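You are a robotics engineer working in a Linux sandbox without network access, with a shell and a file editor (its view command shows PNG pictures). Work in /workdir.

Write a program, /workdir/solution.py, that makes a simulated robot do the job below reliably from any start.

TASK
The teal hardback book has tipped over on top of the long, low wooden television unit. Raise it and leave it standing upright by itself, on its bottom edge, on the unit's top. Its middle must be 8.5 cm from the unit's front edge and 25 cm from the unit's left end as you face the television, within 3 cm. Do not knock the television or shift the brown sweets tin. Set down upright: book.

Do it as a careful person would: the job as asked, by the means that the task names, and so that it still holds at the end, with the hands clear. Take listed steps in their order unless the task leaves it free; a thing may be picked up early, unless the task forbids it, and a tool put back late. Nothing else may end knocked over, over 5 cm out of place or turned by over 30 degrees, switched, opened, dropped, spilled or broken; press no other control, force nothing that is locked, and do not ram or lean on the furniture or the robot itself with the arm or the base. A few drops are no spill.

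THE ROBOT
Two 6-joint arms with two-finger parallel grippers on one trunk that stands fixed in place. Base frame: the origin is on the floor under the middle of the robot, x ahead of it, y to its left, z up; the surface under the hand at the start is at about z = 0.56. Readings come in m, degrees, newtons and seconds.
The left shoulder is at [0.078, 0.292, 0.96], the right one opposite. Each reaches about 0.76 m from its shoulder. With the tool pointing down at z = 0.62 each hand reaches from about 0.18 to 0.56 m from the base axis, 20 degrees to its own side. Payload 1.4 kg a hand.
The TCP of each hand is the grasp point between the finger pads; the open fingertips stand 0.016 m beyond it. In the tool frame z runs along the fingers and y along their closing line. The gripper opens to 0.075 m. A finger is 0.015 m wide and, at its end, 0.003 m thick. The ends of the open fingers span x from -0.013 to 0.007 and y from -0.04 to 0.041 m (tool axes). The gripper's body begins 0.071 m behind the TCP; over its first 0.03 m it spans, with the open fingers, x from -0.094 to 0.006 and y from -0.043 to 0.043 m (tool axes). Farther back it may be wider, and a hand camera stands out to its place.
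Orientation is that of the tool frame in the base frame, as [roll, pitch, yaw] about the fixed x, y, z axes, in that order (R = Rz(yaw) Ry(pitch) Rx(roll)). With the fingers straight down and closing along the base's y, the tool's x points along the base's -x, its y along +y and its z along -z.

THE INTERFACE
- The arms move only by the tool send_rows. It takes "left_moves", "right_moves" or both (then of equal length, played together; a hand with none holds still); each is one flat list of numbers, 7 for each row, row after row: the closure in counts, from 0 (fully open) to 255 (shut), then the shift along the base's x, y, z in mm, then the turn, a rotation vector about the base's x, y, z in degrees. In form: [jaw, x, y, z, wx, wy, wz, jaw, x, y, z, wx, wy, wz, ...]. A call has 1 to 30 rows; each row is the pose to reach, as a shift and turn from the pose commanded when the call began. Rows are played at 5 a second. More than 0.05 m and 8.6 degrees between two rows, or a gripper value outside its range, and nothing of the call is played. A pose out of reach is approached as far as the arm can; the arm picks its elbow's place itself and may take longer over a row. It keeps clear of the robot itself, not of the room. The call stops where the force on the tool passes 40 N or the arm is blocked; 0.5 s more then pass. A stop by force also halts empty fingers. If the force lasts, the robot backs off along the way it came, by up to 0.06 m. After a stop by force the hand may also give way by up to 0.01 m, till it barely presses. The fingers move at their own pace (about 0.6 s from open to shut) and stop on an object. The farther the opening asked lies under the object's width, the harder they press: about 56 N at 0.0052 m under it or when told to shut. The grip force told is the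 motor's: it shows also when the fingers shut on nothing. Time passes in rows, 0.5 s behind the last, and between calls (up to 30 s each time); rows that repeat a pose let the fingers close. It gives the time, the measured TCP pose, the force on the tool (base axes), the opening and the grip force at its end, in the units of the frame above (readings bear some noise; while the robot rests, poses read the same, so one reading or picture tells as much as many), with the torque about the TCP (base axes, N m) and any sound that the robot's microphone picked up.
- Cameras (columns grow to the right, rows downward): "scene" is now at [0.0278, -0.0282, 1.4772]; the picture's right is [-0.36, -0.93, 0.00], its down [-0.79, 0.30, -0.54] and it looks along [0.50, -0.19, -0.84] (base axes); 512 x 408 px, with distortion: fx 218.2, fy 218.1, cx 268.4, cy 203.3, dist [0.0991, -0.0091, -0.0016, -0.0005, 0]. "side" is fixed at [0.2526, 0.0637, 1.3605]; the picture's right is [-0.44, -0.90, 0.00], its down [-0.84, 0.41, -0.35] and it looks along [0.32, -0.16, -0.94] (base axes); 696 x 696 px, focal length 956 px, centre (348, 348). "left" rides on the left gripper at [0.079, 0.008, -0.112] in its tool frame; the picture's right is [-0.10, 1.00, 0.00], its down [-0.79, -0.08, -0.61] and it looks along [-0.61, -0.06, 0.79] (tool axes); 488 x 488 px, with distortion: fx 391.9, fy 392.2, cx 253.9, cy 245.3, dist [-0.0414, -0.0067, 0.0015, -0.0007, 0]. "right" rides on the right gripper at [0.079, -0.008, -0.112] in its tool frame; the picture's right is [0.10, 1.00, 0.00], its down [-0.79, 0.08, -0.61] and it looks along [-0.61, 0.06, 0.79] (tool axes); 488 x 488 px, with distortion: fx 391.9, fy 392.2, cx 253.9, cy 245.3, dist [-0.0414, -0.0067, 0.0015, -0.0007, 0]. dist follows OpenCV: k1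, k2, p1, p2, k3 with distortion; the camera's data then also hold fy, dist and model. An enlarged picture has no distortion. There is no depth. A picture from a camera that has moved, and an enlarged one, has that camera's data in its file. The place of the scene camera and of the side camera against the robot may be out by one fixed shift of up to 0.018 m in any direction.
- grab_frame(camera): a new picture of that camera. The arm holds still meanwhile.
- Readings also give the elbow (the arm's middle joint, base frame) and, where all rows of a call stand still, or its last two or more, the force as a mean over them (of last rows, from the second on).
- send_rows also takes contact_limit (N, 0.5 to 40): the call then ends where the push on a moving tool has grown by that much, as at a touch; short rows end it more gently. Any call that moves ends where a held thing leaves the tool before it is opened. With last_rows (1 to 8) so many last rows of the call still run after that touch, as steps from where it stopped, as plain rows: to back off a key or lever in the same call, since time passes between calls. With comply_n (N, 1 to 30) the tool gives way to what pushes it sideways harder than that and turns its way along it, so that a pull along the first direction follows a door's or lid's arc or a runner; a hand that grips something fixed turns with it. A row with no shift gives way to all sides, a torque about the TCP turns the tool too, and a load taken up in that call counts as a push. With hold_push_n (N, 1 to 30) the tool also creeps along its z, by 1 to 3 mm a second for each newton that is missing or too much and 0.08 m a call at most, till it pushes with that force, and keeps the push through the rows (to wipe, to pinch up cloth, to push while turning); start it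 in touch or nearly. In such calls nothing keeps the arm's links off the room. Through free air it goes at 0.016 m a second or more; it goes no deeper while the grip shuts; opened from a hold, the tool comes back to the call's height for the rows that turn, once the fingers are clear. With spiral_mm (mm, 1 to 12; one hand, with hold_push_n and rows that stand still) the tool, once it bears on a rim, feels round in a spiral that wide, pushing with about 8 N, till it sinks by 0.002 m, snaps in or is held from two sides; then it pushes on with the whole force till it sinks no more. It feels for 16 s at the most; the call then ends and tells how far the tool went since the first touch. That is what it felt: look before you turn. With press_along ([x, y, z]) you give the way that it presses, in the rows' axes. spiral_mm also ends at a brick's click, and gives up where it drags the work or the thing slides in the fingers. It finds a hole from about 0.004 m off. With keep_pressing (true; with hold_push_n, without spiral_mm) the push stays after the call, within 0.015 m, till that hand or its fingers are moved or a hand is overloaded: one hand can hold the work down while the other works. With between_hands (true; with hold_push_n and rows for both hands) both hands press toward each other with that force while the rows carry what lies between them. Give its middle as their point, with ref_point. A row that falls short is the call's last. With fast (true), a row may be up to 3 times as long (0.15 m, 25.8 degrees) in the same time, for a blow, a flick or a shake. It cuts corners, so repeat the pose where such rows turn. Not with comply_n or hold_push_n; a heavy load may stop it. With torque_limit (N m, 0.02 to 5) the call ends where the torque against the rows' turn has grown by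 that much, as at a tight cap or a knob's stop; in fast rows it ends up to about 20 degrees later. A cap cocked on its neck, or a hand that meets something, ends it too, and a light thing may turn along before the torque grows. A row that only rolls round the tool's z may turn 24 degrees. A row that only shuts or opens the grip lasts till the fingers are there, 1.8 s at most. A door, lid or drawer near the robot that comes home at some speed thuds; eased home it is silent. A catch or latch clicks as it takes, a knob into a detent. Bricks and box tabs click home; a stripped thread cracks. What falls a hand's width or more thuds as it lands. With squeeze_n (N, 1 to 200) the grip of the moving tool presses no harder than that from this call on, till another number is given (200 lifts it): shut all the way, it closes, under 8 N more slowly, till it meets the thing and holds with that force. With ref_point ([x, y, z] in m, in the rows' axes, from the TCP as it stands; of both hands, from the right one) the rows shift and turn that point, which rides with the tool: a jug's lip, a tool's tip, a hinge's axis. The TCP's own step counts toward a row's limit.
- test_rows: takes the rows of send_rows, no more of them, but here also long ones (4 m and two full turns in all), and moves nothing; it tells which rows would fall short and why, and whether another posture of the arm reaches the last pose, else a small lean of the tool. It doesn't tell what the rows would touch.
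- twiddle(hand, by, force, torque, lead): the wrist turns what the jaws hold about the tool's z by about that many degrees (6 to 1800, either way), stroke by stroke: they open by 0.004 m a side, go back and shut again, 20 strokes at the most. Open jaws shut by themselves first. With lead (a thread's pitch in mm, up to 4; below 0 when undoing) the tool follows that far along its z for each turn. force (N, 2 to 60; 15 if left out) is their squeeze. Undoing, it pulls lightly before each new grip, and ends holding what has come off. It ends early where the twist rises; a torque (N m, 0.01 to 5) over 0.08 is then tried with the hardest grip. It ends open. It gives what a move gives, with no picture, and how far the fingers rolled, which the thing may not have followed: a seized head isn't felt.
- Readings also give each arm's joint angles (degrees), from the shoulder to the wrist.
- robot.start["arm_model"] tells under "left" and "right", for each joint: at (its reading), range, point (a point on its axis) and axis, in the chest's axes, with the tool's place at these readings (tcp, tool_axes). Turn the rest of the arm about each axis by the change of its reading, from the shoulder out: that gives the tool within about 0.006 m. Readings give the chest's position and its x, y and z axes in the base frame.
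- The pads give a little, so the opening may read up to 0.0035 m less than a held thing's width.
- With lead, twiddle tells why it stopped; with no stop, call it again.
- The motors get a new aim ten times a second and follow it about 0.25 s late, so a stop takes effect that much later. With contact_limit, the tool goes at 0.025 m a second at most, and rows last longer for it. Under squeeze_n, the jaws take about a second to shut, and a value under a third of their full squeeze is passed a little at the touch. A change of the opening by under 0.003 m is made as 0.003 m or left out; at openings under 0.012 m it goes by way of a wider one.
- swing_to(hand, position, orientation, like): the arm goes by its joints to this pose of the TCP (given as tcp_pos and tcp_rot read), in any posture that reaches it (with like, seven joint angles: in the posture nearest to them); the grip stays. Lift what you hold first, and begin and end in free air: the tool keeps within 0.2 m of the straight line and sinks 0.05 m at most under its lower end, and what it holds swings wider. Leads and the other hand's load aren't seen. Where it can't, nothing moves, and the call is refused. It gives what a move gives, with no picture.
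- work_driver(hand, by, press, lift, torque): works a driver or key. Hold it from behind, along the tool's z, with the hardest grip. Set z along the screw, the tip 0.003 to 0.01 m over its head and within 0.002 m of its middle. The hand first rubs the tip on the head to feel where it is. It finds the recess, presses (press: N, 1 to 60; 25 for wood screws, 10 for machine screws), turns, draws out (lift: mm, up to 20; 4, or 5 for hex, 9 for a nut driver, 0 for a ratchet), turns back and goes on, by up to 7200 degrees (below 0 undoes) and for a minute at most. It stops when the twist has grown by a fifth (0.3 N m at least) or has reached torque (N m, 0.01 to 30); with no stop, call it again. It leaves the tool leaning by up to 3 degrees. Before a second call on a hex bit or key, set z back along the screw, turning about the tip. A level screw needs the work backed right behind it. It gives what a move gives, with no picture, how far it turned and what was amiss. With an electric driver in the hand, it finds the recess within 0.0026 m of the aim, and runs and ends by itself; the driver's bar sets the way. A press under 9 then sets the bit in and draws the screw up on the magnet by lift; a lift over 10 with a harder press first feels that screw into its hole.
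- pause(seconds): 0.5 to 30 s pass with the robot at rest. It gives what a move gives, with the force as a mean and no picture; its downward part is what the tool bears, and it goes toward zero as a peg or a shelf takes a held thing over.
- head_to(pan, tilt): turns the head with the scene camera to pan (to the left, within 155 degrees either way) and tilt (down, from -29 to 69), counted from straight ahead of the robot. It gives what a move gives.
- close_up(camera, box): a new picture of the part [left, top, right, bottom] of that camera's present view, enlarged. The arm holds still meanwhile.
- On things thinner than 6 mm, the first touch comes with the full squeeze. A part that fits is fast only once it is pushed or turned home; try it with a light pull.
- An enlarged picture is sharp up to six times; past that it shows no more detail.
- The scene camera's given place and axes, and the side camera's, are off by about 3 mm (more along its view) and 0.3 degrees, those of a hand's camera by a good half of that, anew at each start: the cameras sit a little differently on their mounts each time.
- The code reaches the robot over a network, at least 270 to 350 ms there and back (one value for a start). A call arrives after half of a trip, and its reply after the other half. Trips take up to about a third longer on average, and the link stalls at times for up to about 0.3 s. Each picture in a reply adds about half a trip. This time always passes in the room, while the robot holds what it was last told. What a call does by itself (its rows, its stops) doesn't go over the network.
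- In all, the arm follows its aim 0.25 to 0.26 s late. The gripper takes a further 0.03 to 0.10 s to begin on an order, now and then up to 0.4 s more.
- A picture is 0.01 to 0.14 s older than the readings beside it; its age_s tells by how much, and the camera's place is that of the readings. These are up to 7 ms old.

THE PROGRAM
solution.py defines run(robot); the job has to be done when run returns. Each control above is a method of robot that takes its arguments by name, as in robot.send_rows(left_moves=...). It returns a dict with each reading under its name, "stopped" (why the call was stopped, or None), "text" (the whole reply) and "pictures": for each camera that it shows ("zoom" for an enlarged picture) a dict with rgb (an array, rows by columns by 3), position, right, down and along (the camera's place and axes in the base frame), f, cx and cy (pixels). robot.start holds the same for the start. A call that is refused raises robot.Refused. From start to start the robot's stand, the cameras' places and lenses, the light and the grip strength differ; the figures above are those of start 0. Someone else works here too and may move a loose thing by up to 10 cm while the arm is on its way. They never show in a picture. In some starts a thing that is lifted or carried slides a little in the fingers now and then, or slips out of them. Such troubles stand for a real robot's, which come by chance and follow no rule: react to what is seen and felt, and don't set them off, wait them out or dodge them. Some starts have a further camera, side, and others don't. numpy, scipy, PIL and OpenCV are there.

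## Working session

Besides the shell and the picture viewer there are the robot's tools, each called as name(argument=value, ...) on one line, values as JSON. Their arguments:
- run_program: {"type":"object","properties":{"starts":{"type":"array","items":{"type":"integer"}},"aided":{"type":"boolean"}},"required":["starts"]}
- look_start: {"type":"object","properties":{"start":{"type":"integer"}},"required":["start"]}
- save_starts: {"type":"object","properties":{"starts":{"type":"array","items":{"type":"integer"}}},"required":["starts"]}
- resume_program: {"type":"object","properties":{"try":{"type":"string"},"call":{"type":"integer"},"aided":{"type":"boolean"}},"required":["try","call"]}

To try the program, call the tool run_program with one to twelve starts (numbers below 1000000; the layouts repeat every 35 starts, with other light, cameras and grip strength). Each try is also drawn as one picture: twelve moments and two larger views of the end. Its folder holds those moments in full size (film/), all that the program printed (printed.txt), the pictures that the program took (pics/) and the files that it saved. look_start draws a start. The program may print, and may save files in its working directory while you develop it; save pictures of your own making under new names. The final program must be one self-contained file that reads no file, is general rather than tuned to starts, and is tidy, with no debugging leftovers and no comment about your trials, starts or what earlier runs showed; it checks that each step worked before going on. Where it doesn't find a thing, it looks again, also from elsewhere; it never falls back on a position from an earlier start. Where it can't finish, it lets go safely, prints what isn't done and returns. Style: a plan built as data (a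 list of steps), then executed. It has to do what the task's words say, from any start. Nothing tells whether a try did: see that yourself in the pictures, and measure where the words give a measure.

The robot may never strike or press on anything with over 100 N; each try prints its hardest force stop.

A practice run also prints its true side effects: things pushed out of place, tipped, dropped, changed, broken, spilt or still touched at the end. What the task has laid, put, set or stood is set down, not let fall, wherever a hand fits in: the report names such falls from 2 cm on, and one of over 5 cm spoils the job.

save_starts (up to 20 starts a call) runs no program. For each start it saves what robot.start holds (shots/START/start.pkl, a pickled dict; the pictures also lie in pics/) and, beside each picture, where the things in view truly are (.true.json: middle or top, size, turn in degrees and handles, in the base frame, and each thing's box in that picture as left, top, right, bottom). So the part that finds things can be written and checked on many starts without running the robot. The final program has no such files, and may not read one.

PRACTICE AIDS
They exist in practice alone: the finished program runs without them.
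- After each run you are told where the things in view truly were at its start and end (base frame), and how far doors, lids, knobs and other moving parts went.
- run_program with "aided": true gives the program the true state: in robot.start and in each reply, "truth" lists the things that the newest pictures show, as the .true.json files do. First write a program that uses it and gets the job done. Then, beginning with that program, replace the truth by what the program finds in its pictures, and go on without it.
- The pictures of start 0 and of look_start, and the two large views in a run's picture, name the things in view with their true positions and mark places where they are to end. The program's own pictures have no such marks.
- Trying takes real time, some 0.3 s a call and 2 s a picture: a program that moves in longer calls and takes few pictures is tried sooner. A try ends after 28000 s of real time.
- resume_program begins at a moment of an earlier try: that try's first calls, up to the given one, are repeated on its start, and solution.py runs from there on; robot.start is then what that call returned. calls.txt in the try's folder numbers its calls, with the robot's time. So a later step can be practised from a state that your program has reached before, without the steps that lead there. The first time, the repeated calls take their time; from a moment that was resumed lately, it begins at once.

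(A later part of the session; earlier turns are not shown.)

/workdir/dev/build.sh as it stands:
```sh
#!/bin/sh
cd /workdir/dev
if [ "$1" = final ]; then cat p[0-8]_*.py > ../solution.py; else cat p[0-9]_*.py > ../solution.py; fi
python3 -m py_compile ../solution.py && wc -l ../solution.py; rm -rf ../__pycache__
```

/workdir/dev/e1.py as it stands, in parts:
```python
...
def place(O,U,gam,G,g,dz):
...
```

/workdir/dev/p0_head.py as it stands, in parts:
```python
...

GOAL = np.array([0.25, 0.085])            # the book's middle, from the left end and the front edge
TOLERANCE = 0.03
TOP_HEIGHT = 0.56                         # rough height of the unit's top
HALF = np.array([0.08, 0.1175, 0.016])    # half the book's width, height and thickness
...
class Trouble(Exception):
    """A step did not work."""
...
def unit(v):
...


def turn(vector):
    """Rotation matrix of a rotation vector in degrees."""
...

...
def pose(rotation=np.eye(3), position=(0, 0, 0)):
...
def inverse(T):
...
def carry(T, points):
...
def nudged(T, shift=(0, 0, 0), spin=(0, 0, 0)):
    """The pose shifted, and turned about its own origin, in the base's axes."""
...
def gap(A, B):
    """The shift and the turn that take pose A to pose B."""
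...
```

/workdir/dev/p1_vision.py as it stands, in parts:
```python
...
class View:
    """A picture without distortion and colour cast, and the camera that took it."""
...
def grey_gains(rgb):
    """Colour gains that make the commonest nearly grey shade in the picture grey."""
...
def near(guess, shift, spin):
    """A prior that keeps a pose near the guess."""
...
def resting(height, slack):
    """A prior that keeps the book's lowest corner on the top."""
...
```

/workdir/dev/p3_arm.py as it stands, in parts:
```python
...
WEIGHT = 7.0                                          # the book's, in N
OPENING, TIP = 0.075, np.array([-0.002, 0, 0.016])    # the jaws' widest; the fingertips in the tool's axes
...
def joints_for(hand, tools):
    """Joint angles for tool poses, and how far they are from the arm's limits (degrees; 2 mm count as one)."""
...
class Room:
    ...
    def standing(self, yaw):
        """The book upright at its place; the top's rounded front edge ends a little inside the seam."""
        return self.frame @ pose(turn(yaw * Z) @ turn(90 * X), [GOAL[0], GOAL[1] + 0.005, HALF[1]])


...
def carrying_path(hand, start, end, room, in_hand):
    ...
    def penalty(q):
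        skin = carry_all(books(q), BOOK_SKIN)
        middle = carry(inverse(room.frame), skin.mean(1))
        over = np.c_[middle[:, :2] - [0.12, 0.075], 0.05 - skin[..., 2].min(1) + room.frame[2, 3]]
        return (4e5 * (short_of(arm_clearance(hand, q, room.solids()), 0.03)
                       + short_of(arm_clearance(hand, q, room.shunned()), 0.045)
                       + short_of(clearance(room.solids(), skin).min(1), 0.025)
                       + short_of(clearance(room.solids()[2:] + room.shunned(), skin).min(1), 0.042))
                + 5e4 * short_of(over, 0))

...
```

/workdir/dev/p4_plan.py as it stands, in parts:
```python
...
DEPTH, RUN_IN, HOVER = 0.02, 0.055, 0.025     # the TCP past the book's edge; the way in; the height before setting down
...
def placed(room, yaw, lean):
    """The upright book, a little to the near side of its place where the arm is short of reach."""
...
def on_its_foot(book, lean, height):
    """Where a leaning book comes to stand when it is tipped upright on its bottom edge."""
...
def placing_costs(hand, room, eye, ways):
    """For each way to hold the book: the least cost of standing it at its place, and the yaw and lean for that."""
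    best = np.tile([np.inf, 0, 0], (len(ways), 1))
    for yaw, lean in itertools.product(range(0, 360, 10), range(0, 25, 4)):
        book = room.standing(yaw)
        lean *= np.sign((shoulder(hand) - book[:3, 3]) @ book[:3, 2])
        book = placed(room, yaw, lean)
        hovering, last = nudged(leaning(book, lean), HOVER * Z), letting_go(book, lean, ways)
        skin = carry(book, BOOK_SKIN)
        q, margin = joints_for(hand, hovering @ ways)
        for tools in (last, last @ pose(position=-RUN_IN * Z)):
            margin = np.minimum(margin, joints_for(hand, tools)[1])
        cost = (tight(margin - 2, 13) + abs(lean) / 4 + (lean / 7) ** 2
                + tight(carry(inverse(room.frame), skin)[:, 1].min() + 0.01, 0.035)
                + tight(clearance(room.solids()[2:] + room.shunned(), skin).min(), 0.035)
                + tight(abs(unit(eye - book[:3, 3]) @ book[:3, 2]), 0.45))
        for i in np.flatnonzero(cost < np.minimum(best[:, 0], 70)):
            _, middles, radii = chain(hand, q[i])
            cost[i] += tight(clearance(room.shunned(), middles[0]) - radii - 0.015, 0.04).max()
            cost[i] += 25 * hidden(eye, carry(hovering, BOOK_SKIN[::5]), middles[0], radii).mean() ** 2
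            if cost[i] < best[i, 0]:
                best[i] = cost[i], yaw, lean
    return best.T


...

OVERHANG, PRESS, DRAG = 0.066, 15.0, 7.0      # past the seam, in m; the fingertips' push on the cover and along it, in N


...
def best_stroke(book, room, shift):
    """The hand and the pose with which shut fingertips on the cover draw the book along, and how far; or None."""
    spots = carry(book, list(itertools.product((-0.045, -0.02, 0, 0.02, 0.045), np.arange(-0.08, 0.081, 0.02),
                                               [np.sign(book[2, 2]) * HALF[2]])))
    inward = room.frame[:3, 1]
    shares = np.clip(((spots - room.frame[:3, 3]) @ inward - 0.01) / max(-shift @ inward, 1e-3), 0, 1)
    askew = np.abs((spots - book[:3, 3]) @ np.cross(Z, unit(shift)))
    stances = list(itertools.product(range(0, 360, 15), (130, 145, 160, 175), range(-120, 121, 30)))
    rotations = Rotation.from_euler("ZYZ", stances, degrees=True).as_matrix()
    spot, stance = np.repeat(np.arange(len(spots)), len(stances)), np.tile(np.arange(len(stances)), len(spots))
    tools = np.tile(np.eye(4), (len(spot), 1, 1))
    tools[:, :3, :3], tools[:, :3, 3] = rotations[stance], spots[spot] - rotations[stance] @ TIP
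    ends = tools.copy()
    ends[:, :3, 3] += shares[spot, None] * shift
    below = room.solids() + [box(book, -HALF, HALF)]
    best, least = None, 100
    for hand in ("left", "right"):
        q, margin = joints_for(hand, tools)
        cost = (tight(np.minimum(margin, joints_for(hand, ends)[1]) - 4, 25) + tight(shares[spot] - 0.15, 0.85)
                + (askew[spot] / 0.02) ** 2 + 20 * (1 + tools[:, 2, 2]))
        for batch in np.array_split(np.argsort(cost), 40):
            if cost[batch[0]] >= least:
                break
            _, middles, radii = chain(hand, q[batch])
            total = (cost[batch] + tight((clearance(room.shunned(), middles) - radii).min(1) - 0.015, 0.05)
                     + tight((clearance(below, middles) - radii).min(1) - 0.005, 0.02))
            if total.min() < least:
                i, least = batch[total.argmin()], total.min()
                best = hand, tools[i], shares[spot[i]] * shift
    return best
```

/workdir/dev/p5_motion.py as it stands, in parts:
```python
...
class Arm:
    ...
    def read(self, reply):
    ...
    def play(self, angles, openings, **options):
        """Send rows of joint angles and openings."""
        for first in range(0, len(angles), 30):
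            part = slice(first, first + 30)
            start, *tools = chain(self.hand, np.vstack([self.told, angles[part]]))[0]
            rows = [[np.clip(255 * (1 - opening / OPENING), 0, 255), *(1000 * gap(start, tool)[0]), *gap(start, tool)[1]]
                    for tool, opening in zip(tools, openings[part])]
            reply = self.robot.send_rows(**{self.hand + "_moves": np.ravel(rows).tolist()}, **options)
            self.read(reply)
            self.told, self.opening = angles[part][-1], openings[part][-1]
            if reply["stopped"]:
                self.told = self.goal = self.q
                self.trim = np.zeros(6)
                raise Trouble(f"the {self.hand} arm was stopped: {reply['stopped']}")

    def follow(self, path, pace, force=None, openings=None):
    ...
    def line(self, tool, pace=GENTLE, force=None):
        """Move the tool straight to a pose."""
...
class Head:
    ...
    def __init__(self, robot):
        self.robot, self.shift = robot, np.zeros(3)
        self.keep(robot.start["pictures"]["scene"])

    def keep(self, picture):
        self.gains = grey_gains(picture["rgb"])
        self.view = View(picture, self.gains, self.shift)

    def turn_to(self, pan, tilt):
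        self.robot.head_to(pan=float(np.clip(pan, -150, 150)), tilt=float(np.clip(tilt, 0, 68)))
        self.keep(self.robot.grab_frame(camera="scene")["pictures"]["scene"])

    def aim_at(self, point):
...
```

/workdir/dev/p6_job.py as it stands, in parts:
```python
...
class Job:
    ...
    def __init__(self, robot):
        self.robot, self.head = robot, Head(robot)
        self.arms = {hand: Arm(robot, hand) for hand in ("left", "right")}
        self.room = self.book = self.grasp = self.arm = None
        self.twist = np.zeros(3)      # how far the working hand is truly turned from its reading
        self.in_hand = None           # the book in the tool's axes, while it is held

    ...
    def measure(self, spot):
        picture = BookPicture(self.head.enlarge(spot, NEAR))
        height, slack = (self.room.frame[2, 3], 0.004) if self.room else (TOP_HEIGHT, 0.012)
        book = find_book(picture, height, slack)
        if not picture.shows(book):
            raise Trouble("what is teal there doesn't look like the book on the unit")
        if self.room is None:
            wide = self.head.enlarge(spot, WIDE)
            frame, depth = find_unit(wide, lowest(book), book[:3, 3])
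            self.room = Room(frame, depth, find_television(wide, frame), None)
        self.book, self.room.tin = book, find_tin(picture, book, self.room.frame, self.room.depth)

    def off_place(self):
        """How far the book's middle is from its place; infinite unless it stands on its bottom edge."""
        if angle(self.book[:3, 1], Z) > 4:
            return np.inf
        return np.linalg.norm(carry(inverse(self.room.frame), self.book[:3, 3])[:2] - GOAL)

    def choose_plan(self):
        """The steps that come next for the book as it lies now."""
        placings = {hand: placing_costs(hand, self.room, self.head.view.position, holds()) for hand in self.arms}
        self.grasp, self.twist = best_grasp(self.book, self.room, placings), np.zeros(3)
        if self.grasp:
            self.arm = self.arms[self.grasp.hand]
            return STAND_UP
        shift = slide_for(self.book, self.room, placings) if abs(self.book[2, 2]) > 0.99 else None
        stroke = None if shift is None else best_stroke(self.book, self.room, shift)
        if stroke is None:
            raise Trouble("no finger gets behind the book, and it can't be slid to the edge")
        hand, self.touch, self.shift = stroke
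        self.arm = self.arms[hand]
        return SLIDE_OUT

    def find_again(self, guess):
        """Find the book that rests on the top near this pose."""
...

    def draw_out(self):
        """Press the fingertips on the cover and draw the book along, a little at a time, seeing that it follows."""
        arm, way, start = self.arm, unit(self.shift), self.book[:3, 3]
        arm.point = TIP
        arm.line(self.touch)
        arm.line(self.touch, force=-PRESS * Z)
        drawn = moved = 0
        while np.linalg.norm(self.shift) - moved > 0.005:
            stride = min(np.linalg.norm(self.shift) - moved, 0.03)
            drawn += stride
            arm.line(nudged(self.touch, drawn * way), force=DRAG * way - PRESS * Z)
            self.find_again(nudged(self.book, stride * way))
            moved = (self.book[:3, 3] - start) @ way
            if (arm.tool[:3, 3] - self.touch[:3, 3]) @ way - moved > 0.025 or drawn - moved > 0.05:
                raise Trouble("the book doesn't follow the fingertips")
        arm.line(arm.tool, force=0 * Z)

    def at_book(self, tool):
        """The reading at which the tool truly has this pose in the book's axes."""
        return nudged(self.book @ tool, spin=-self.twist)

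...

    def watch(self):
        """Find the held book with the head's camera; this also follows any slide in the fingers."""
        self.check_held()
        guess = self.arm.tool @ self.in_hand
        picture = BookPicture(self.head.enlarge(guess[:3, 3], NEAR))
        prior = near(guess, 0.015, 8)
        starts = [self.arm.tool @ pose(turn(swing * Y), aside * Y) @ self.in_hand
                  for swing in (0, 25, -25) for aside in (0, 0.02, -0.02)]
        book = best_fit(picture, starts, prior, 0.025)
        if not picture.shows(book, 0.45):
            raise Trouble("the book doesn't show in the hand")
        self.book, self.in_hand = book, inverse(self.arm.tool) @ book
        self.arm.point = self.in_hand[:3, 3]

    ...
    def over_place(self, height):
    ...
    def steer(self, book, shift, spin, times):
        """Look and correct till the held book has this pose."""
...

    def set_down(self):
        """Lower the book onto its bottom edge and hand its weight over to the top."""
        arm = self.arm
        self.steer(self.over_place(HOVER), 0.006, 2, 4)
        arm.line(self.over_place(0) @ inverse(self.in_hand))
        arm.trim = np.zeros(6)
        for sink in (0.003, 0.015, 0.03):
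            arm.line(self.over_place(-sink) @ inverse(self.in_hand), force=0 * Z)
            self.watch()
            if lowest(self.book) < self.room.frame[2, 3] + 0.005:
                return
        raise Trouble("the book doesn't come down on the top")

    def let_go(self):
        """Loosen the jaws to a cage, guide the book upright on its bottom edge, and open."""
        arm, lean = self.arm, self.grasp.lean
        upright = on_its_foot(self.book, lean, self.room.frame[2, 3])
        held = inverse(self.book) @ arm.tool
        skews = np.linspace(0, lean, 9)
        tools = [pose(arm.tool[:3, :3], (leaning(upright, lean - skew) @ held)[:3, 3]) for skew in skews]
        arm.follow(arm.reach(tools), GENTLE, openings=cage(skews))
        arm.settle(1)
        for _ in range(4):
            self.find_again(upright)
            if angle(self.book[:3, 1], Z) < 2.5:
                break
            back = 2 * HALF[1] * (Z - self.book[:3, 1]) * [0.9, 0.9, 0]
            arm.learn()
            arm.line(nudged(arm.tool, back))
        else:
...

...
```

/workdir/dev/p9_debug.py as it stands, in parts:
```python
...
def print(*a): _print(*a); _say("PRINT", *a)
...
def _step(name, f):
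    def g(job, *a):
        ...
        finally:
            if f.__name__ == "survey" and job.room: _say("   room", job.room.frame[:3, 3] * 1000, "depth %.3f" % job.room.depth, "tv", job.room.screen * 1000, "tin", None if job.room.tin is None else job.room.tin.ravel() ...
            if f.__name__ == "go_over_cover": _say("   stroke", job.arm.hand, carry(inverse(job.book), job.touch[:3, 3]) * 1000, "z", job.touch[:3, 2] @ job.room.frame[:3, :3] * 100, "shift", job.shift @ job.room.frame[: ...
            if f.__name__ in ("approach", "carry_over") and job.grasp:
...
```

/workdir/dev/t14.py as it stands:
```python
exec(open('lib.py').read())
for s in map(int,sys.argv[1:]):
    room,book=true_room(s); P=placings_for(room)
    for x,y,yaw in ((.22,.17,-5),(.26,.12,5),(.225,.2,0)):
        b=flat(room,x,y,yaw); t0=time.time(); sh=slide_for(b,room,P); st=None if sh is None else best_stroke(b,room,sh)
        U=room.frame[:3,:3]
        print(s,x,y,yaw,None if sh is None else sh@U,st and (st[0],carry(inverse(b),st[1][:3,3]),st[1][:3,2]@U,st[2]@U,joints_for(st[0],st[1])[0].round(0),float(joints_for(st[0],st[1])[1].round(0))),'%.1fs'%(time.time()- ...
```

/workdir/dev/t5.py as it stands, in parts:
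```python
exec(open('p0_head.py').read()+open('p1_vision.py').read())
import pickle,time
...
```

View /workdir/dev/m1.png

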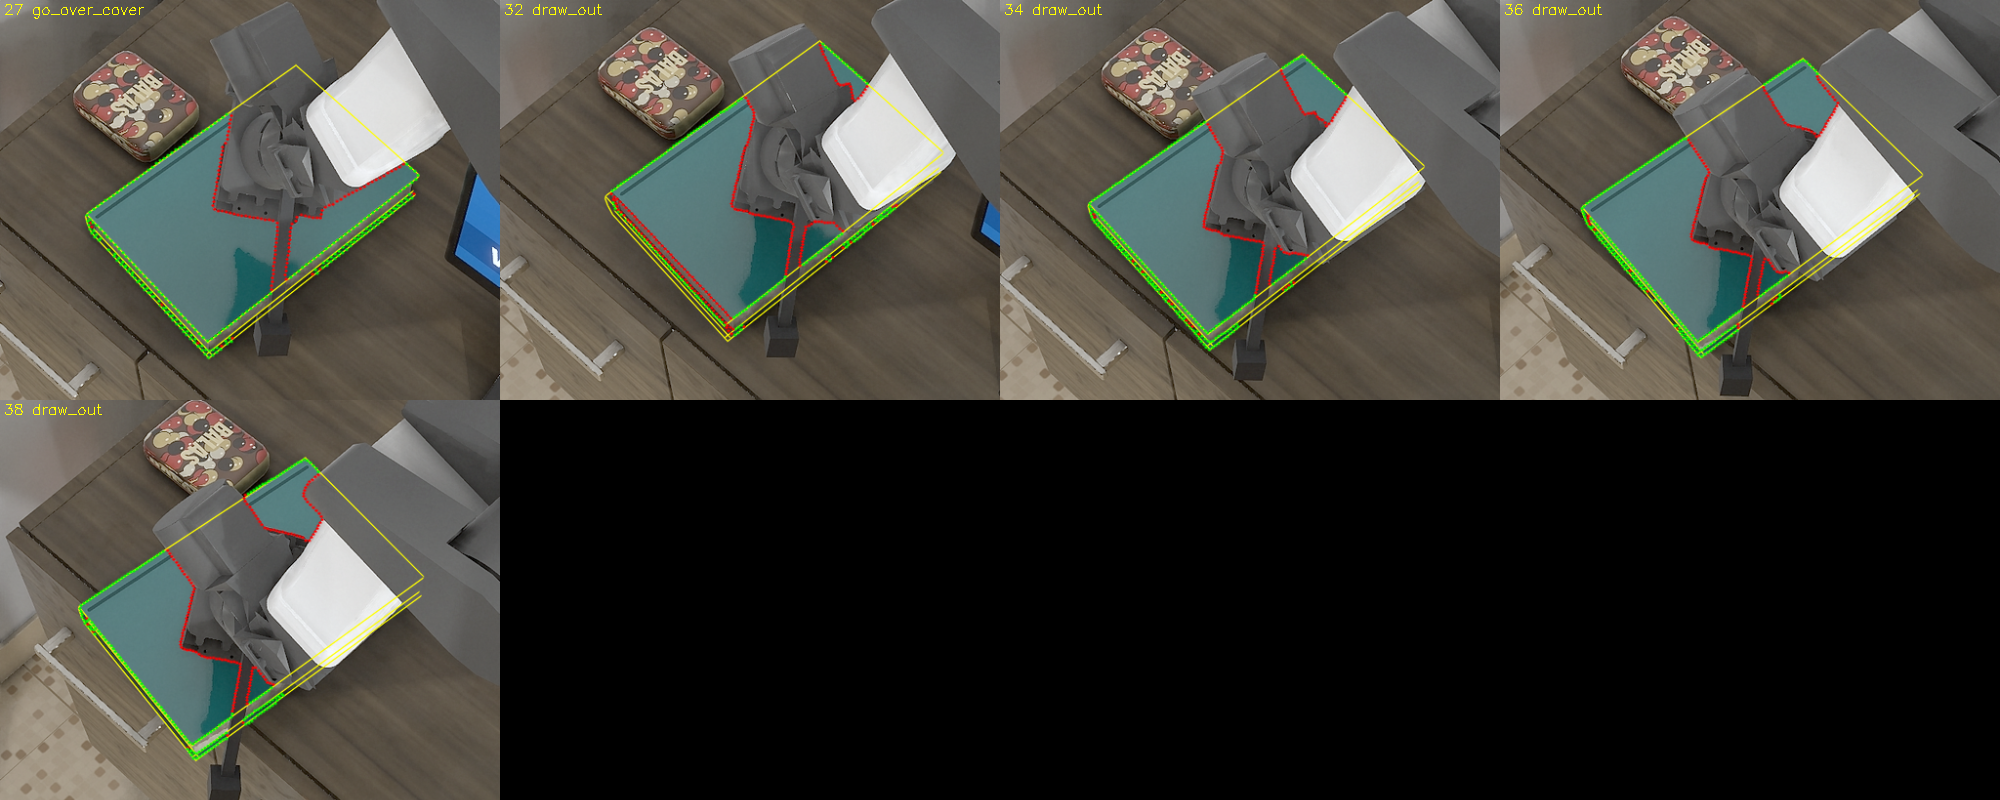

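```bash
cd /workdir/dev && python3 - <<'EOF'
import re
def sub(f,a,b):
    s=open(f).read(); assert s.count(a)==1,(f,a,s.count(a)); open(f,'w').write(s.replace(a,b))
sub('p0_head.py','''GOAL = np.array([0.25, 0.085])            # the book's middle, from the left end and the front edge
TOLERANCE = 0.03
''','''RIM = 0.01                                # from the seam over the doors to where the flat top begins
PLACE = np.array([0.25, 0.085 + RIM])     # the book's middle, from the left end and the seam
TOLERANCE = 0.03
''')
sub('p3_arm.py','''        """The book upright at its place; the top's rounded front edge ends a little inside the seam."""
        return self.frame @ pose(turn(yaw * Z) @ turn(90 * X), [GOAL[0], GOAL[1] + 0.005, HALF[1]])
''','''        """The book upright at its place."""
        return self.frame @ pose(turn(yaw * Z) @ turn(90 * X), [*PLACE, HALF[1]])

    def local(self, points):
        return carry(inverse(self.frame), points)
''')
sub('p6_job.py','carry(inverse(self.room.frame), self.book[:3, 3])[:2] - GOAL','self.room.local(self.book[:3, 3])[:2] - PLACE')
sub('p3_arm.py','carry(inverse(room.frame), skin.mean(1))','room.local(skin.mean(1))')
sub('p4_plan.py','carry(inverse(room.frame), skin)[:, 1].min() + 0.01','room.local(skin)[:, 1].min() + 0.01')
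sub('p4_plan.py','''OVERHANG, PRESS, DRAG = 0.066, 15.0, 7.0      # past the seam, in m; the fingertips' push on the cover and along it, in N
''','''OVERHANG, BRINK = 0.066, 0.035      # how far the book is to pass the seam, and how far inside it the fingertips stop
PRESS, DRAG = 15.0, 8.0             # the fingertips' push on the cover and along it, in N
''')
sub('p4_plan.py','''    inward = room.frame[:3, 1]
    shares = np.clip(((spots - room.frame[:3, 3]) @ inward - 0.01) / max(-shift @ inward, 1e-3), 0, 1)
''','''    travel = 1.25 * max(-shift @ room.frame[:3, 1], 1e-3)
    shares = np.clip((room.local(spots)[:, 1] - BRINK - 0.01) / travel, 0, 1)
''')
sub('p4_plan.py','ends[:, :3, 3] += shares[spot, None] * shift','ends[:, :3, 3] += 1.25 * shares[spot, None] * shift')
sub('p4_plan.py','best = hand, tools[i], shares[spot[i]] * shift','best = hand, tools[i]')
sub('p4_plan.py','draw the book along, and how far; or None','draw the book along, or None')
sub('p6_job.py','''        hand, self.touch, self.shift = stroke
        self.arm = self.arms[hand]
''','''        self.arm, self.touch, self.slide = self.arms[stroke[0]], stroke[1], shift
''')
s=open('p6_job.py').read()
a=s.index('    def draw_out(self):'); b=s.index('    def at_book(self')
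s=s[:a]+'''    def draw_out(self):
        """Press the fingertips on the cover and draw the book along, a little at a time, seeing that it follows."""
        arm, way, start = self.arm, unit(self.slide), self.book[:3, 3]
        arm.point = TIP
        arm.line(self.touch)
        arm.line(self.touch, force=-PRESS * Z)
        touch = nudged(self.touch, (arm.tool[2, 3] - self.touch[2, 3]) * Z)
        drawn = moved = 0
        while True:
            stride = min(np.linalg.norm(self.slide) - moved, self.room.local(carry(arm.tool, TIP))[1] - BRINK, 0.03)
            if stride < 0.005:
                break
            drawn += stride
            arm.line(nudged(touch, drawn * way), force=DRAG * way - PRESS * Z)
            self.find_again(nudged(self.book, 0.7 * stride * way))
            moved = (self.book[:3, 3] - start) @ way
            if drawn - moved > 0.035 + 0.3 * moved:
                raise Trouble("the book doesn't follow the fingertips")

'''+s[b:]
a=s.index('    def set_down(self):'); b=s.index('    def let_go(self')
s=s[:a]+'''    def land(self, tool):
        """Lower the book till the top bears it; tell how far from its place it would then come to stand."""
        arm, grasp = self.arm, self.grasp
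        arm.line(tool)
        arm.line(nudged(tool, -0.003 * Z), force=0 * Z)
        if arm.tool[2, 3] < tool[2, 3] - 0.022:
            raise Trouble("the book doesn't come down on the top")
        self.watch(height_slack=0.002)
        return gap(on_its_foot(self.book, grasp.lean, self.room.frame[2, 3]), placed(self.room, grasp.yaw, grasp.lean))[0]

    def set_down(self):
        """Set the book on its bottom edge, and again if it lands off its place."""
        arm = self.arm
        self.steer(self.over_place(HOVER), 0.006, 2, 4)
        tool = self.over_place(0) @ inverse(self.in_hand)
        miss = self.land(tool)
        for _ in range(2):
            raised = np.array([nudged(tool, HOVER * Z), nudged(tool, HOVER * Z + miss)])
            if np.linalg.norm(miss) < 0.008 or joints_for(arm.hand, raised)[1].min() < 0:
                break
            arm.line(raised[0], force=WEIGHT * Z)
            arm.line(raised[1])
            tool = nudged(tool, miss)
            miss = self.land(tool)
        arm.trim = np.zeros(6)

'''+s[b:]
open('p6_job.py','w').write(s)
sub('p6_job.py','''    def watch(self):
        """Find the held book with the head's camera; this also follows any slide in the fingers."""''','''    def watch(self, height_slack=np.inf):
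        """Find the held book with the head's camera; this also follows any slide in the fingers."""''')
sub('p6_job.py','''        prior = near(guess, 0.015, 8)
        starts = [self.arm''','''        prior = lambda T: np.r_[near(guess, 0.015, 8)(T), resting(self.room.frame[2, 3], height_slack)(T)]
        starts = [self.arm''')
sub('p6_job.py','''        self.book, self.room.tin = book, find_tin''','''        x, y, _ = self.room.local(book[:3, 3])
        if x < 0 or not 0 < y < self.room.depth:
            raise Trouble("the book isn't on the unit")
        self.book, self.room.tin = book, find_tin''')
sub('p6_job.py','self.room = self.book = self.grasp = self.arm = None','self.room = self.book = self.arm = self.grasp = self.touch = self.slide = None')
sub('p5_motion.py','''            self.read(reply)
            self.told, self.opening = angles[part][-1], openings[part][-1]
            if reply["stopped"]:
                self.told = self.goal = self.q
                self.trim = np.zeros(6)
''','''            self.read(reply)
            self.told, self.opening = angles[part][-1], openings[part][-1]
            if reply["stopped"]:
                self.force, self.trim = np.zeros(3), np.zeros(6)
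                self.read(reply)
                self.told = self.goal = self.q
''')
sub('p9_debug.py','job.shift @ job.room','job.slide @ job.room')
EOF
cat t7.py; sed -i 's/st\[2\]@U,//' t14.py; nproc; ./build.sh; (for s in 0 5 12 3 24 28 29 8; do python3 t14.py $s & done; wait) 2>&1 | sort -n
```

```text
exec(open('lib.py').read())
for s in map(int,sys.argv[1:]):
    room,book=true_room(s); t0=time.time()
    g=best_grasp(book,room,placings_for(room))
    print('%2d'%s,'%.1fs'%(time.time()-t0),g and describe(g,book,room))
2
1385 ../solution.py
0 0.22 0.17 -5 [-0.    -0.117  0.   ] ('right', array([ 0.026,  0.009, -0.028]), array([-0.334,  0.466, -0.819]), array([ 24.,  77.,  76.,  -1., 111.,  63.]), 37.0) 50.2s
0 0.225 0.2 0 [-0.    -0.148  0.   ] ('right', array([ 0.026,  0.019, -0.031]), array([-0.337,  0.056, -0.94 ]), array([ 23.,  79.,  71.,  11.,  88., -97.]), 21.0) 24.2s
0 0.26 0.12 5 [ 0.    -0.067  0.   ] ('right', array([ 0.006, -0.001, -0.031]), array([-0.337,  0.056, -0.94 ]), array([ 30.,  74.,  82.,   4.,  90., -90.]), 28.0) 19.5s
3 0.22 0.17 -5 [ 0.    -0.117  0.   ] ('right', array([ 0.002, -0.021, -0.032]), array([-0.043,  0.076, -0.996]), array([-20.,  63., 108.,   5.,  93., -80.]), 38.0) 30.3s
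3 0.225 0.2 0 [-0.    -0.148  0.   ] ('right', array([ 0.004, -0.017, -0.031]), array([-0.169,  0.297, -0.94 ]), array([-20.,  64., 118., -18., 103., -82.]), 36.0) 20.6s
3 0.26 0.12 5 [-0.    -0.067  0.   ] ('right', array([ 0.002, -0.021, -0.032]), array([-0.061,  0.062, -0.996]), array([-14.,  59., 125.,  -9.,  93., -89.]), 29.0) 12.4s
5 0.22 0.17 -5 [ 0.09  -0.117  0.   ] ('right', array([ 0.055,  0.024, -0.028]), array([-0.505,  0.273, -0.819]), array([18., 79., 72., -6., 92.,  3.]), 33.0) 53.6s
5 0.225 0.2 0 [ 0.    -0.149  0.   ] ('right', array([ 0.027,  0.048, -0.028]), array([-0.417,  0.394, -0.819]), array([ 18.,  82.,  64.,  -0., 100.,  45.]), 25.0) 26.1s
5 0.26 0.12 5 [-0.    -0.067  0.   ] ('right', array([ 0.03 ,  0.003, -0.028]), array([-0.558,  0.133, -0.819]), array([ 18.,  75.,  82., -11.,  83., -10.]), 43.0) 20.8s
8 0.22 0.17 -5 [-0.    -0.117  0.   ] ('right', array([ 0.054,  0.025, -0.028]), array([-0.509,  0.264, -0.819]), array([21., 81., 69., -4., 93., 35.]), 29.0) 51.4s
8 0.225 0.2 0 [ 0.    -0.149  0.   ] ('right', array([ 0.055,  0.045, -0.028]), array([-0.509,  0.264, -0.819]), array([22., 81., 66., -2., 94.,  5.]), 27.0) 26.1s
8 0.26 0.12 5 [-0.    -0.067  0.   ] ('right', array([ 0.03 ,  0.003, -0.028]), array([-0.56 ,  0.123, -0.819]), array([23., 77., 76., -8., 86., -6.]), 37.0) 19.5s
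12 0.22 0.17 -5 [ 0.    -0.117  0.   ] ('right', array([ 0.055,  0.023, -0.028]), array([-0.526,  0.228, -0.819]), array([18., 79., 72., -6., 92.,  2.]), 33.0) 44.5s
12 0.225 0.2 0 [ 0.    -0.149  0.   ] ('right', array([ 0.028,  0.047, -0.028]), array([-0.45 ,  0.356, -0.819]), array([ 17.,  82.,  65.,  -1., 100.,  44.]), 25.0) 28.7s
12 0.26 0.12 5 [ 0.    -0.067  0.   ] ('right', array([ 0.03 ,  0.005, -0.028]), array([-0.526,  0.228, -0.819]), array([ 20.,  75.,  82., -12.,  93.,   4.]), 43.0) 20.9s
24 0.22 0.17 -5 [ 0.    -0.117  0.   ] ('left', array([-0.002, -0.014, -0.031]), array([ 0.032,  0.341, -0.94 ]), array([-13.,  67.,  98.,  -5.,  85., -73.]), 45.0) 46.0s
24 0.225 0.2 0 [ 0.    -0.149  0.   ] ('left', array([-0.002,  0.006, -0.031]), array([ 0.032,  0.341, -0.94 ]), array([-13.,  68.,  95.,  -3.,  86., -72.]), 46.0) 27.7s
24 0.26 0.12 5 [ 0.    -0.067  0.   ] ('left', array([ 0.002,  0.002, -0.032]), array([-0.036,  0.079, -0.996]), array([-18.,  65., 102.,   8.,  91.,  71.]), 47.0) 15.2s
28 0.22 0.17 -5 [ 0.09  -0.117  0.   ] ('right', array([ 0.055,  0.024, -0.028]), array([-0.522,  0.237, -0.819]), array([ 14.,  74.,  86., -14.,  89.,  -1.]), 44.0) 48.6s
28 0.225 0.2 0 [ 0.045 -0.148  0.   ] ('right', array([ 0.028,  0.027, -0.028]), array([-0.443,  0.364, -0.819]), array([14., 79., 72., -5., 98., 11.]), 33.0) 27.7s
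28 0.26 0.12 5 [ 0.    -0.067  0.   ] ('right', array([ 0.009,  0.005, -0.028]), array([-0.522,  0.237, -0.819]), array([ 17.,  73.,  88., -16.,  91.,   2.]), 45.0) 20.3s
29 0.22 0.17 -5 [-0.    -0.117  0.   ] ('right', array([ 0.058,  0.005, -0.025]), array([-0.68 ,  0.353, -0.643]), array([ 20.,  83.,  73., -26.,  94.,   3.]), 34.0) 47.4s
29 0.225 0.2 0 [-0.    -0.149  0.   ] ('right', array([ 0.057,  0.046, -0.025]), array([-0.68 ,  0.353, -0.643]), array([ 21.,  82.,  76., -28.,  94.,   4.]), 36.0) 28.2s
29 0.26 0.12 5 [-0.    -0.067  0.   ] ('right', array([ 0.03 ,  0.002, -0.028]), array([-0.56 ,  0.123, -0.819]), array([ 24.,  80.,  70.,  -5.,  87., -35.]), 30.0) 20.8s
```

resume_program(try="011_start12", call=18, aided=true)

```text
start 12: the program crashed; ended at 66 s after 0 calls; force stops 0; side effects: none; picture: runs/012_start12/film.png
truly, at the start (base frame, m): book middle [0.652, -0.041, 0.6], turned 38.0 degrees; television middle [0.261, -0.492, 0.8], turned -142.0 degrees; television cord middle [0.583, -0.427, 0.592]; television plug middle [0.739, -0.371, 0.78], turned -142.0 degrees
truly, at the end (base frame, m): book middle [0.645, -0.119, 0.576], turned -147.0 degrees; television rack top top [0.653, -0.019, 0.56], turned -142.0 degrees
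truly, parts that move: toy cupboard left door turns from 0 (shut) to 100 (open) degrees: 0 at the start, 0 to 0 on the way, 0 at the end; toy cupboard right door turns from 0 (shut) to 100 (open) degrees: 0 at the start, 0 to 0 on the way, 0 at the end
Traceback (most recent call last):
  File "solution.py", line 1381, in run
    try: _run(_Spy(robot))
         ~~~~^^^^^^^^^^^^^
  File "solution.py", line 1300, in run
    job = Job(robot)
  File "solution.py", line 977, in __init__
    self.robot, self.head = robot, Head(robot)
                                   ~~~~^^^^^^^
  File "solution.py", line 943, in __init__
    self.keep(robot.start["pictures"]["scene"])
              ~~~~~~~~~~~~~~~~~~~~~~~^^^^^^^^^
KeyError: 'scene'
```

resume_program(try="011_start0", call=18, aided=true)

```text
start 0: the program crashed; ended at 66 s after 0 calls; force stops 0; side effects: none; picture: runs/013_start0/film.png
truly, at the start (base frame, m): book middle [0.597, -0.013, 0.6], turned 39.0 degrees; television middle [0.217, -0.473, 0.8], turned -140.0 degrees; sweets tin middle [0.69, 0.006, 0.577], turned 130.0 degrees; television cord middle [0.537, -0.401, 0.592]
truly, at the end (base frame, m): book middle [0.575, -0.083, 0.576], turned -131.0 degrees; television rack top top [0.597, 0.009, 0.56], turned -140.0 degrees
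truly, parts that move: toy cupboard left door turns from 0 (shut) to 100 (open) degrees: 0 at the start, 0 to 0 on the way, 0 at the end; toy cupboard right door turns from 0 (shut) to 100 (open) degrees: 0 at the start, 0 to 0 on the way, 0 at the end
Traceback (most recent call last):
  File "solution.py", line 1381, in run
    try: _run(_Spy(robot))
         ~~~~^^^^^^^^^^^^^
  File "solution.py", line 1300, in run
    job = Job(robot)
  File "solution.py", line 977, in __init__
    self.robot, self.head = robot, Head(robot)
                                   ~~~~^^^^^^^
  File "solution.py", line 943, in __init__
    self.keep(robot.start["pictures"]["scene"])
              ~~~~~~~~~~~~~~~~~~~~~~~^^^^^^^^^
KeyError: 'scene'
```

```bash
cd /workdir/dev && python3 - <<'EOF'
def sub(f,a,b):
    s=open(f).read()
    if s.count(a)!=1: print('MISS',f,s.count(a)); return
    open(f,'w').write(s.replace(a,b))
sub('p5_motion.py','''        self.robot, self.shift = robot, np.zeros(3)
        self.keep(robot.start["pictures"]["scene"])

    def keep(self, picture):
        self.gains = grey_gains(picture["rgb"])
        self.view = View(picture, self.gains, self.shift)

    def turn_to(self, pan, tilt):
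        self.robot.head_to(pan=float(np.clip(pan, -150, 150)), tilt=float(np.clip(tilt, 0, 68)))
        self.keep(self.robot.grab_frame(camera="scene")["pictures"]["scene"])
''','''        self.robot, self.shift = robot, np.zeros(3)
        self.gains = self.view = None

    def turn_to(self, pan, tilt):
        self.robot.head_to(pan=float(np.clip(pan, -150, 150)), tilt=float(np.clip(tilt, 0, 68)))
        picture = self.robot.grab_frame(camera="scene")["pictures"]["scene"]
        self.gains = grey_gains(picture["rgb"])
        self.view = View(picture, self.gains, self.shift)
''')
EOF
./build.sh; ls ../runs | tail -4
```

```text
1383 ../solution.py
011_start12
011_start5
012_start12
013_start0
```

resume_program(try="011_start12", call=18, aided=true)

```text
start 12: the program ran to its end; ended at 347 s after 87 calls; force stops 0; side effects: none; picture: runs/014_start12/film.png
truly, at the start (base frame, m): book middle [0.652, -0.041, 0.6], turned 38.0 degrees; television middle [0.261, -0.492, 0.8], turned -142.0 degrees; television cord middle [0.583, -0.427, 0.592]; television plug middle [0.739, -0.371, 0.78], turned -142.0 degrees
truly, at the end (base frame, m): book middle [0.559, -0.075, 0.677], turned -12.0 degrees; television rack top top [0.653, -0.019, 0.56], turned -142.0 degrees
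truly, parts that move: toy cupboard right door turns from 0 (shut) to 100 (open) degrees: 0 at the start, 0 to 0 on the way, 0 at the end; toy cupboard left door turns from 0 (shut) to 100 (open) degrees: 0 at the start, 0 to 0 on the way, 0 at the end
The book stands upright, 1.7 cm from its place.
```

resume_program(try="011_start0", call=18, aided=true)

```text
start 0: the program ran to its end; ended at 487 s after 121 calls; force stops 0; side effects: none; picture: runs/015_start0/film.png
truly, at the start (base frame, m): book middle [0.597, -0.013, 0.6], turned 39.0 degrees; television middle [0.217, -0.473, 0.8], turned -140.0 degrees; sweets tin middle [0.69, 0.006, 0.577], turned 130.0 degrees; television cord middle [0.537, -0.401, 0.592]
truly, at the end (base frame, m): book middle [0.513, -0.049, 0.677], turned 160.0 degrees; television rack top top [0.597, 0.009, 0.56], turned -140.0 degrees
truly, parts that move: toy cupboard right door turns from 0 (shut) to 100 (open) degrees: 0 at the start, 0 to 0 on the way, 0 at the end; toy cupboard left door turns from 0 (shut) to 100 (open) degrees: 0 at the start, 0 to 0 on the way, 0 at the end
Could not draw the book over the front edge: the book doesn't follow the fingertips.
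Could not draw the book over the front edge: the book doesn't follow the fingertips.
The book stands upright, 0.8 cm from its place.
```

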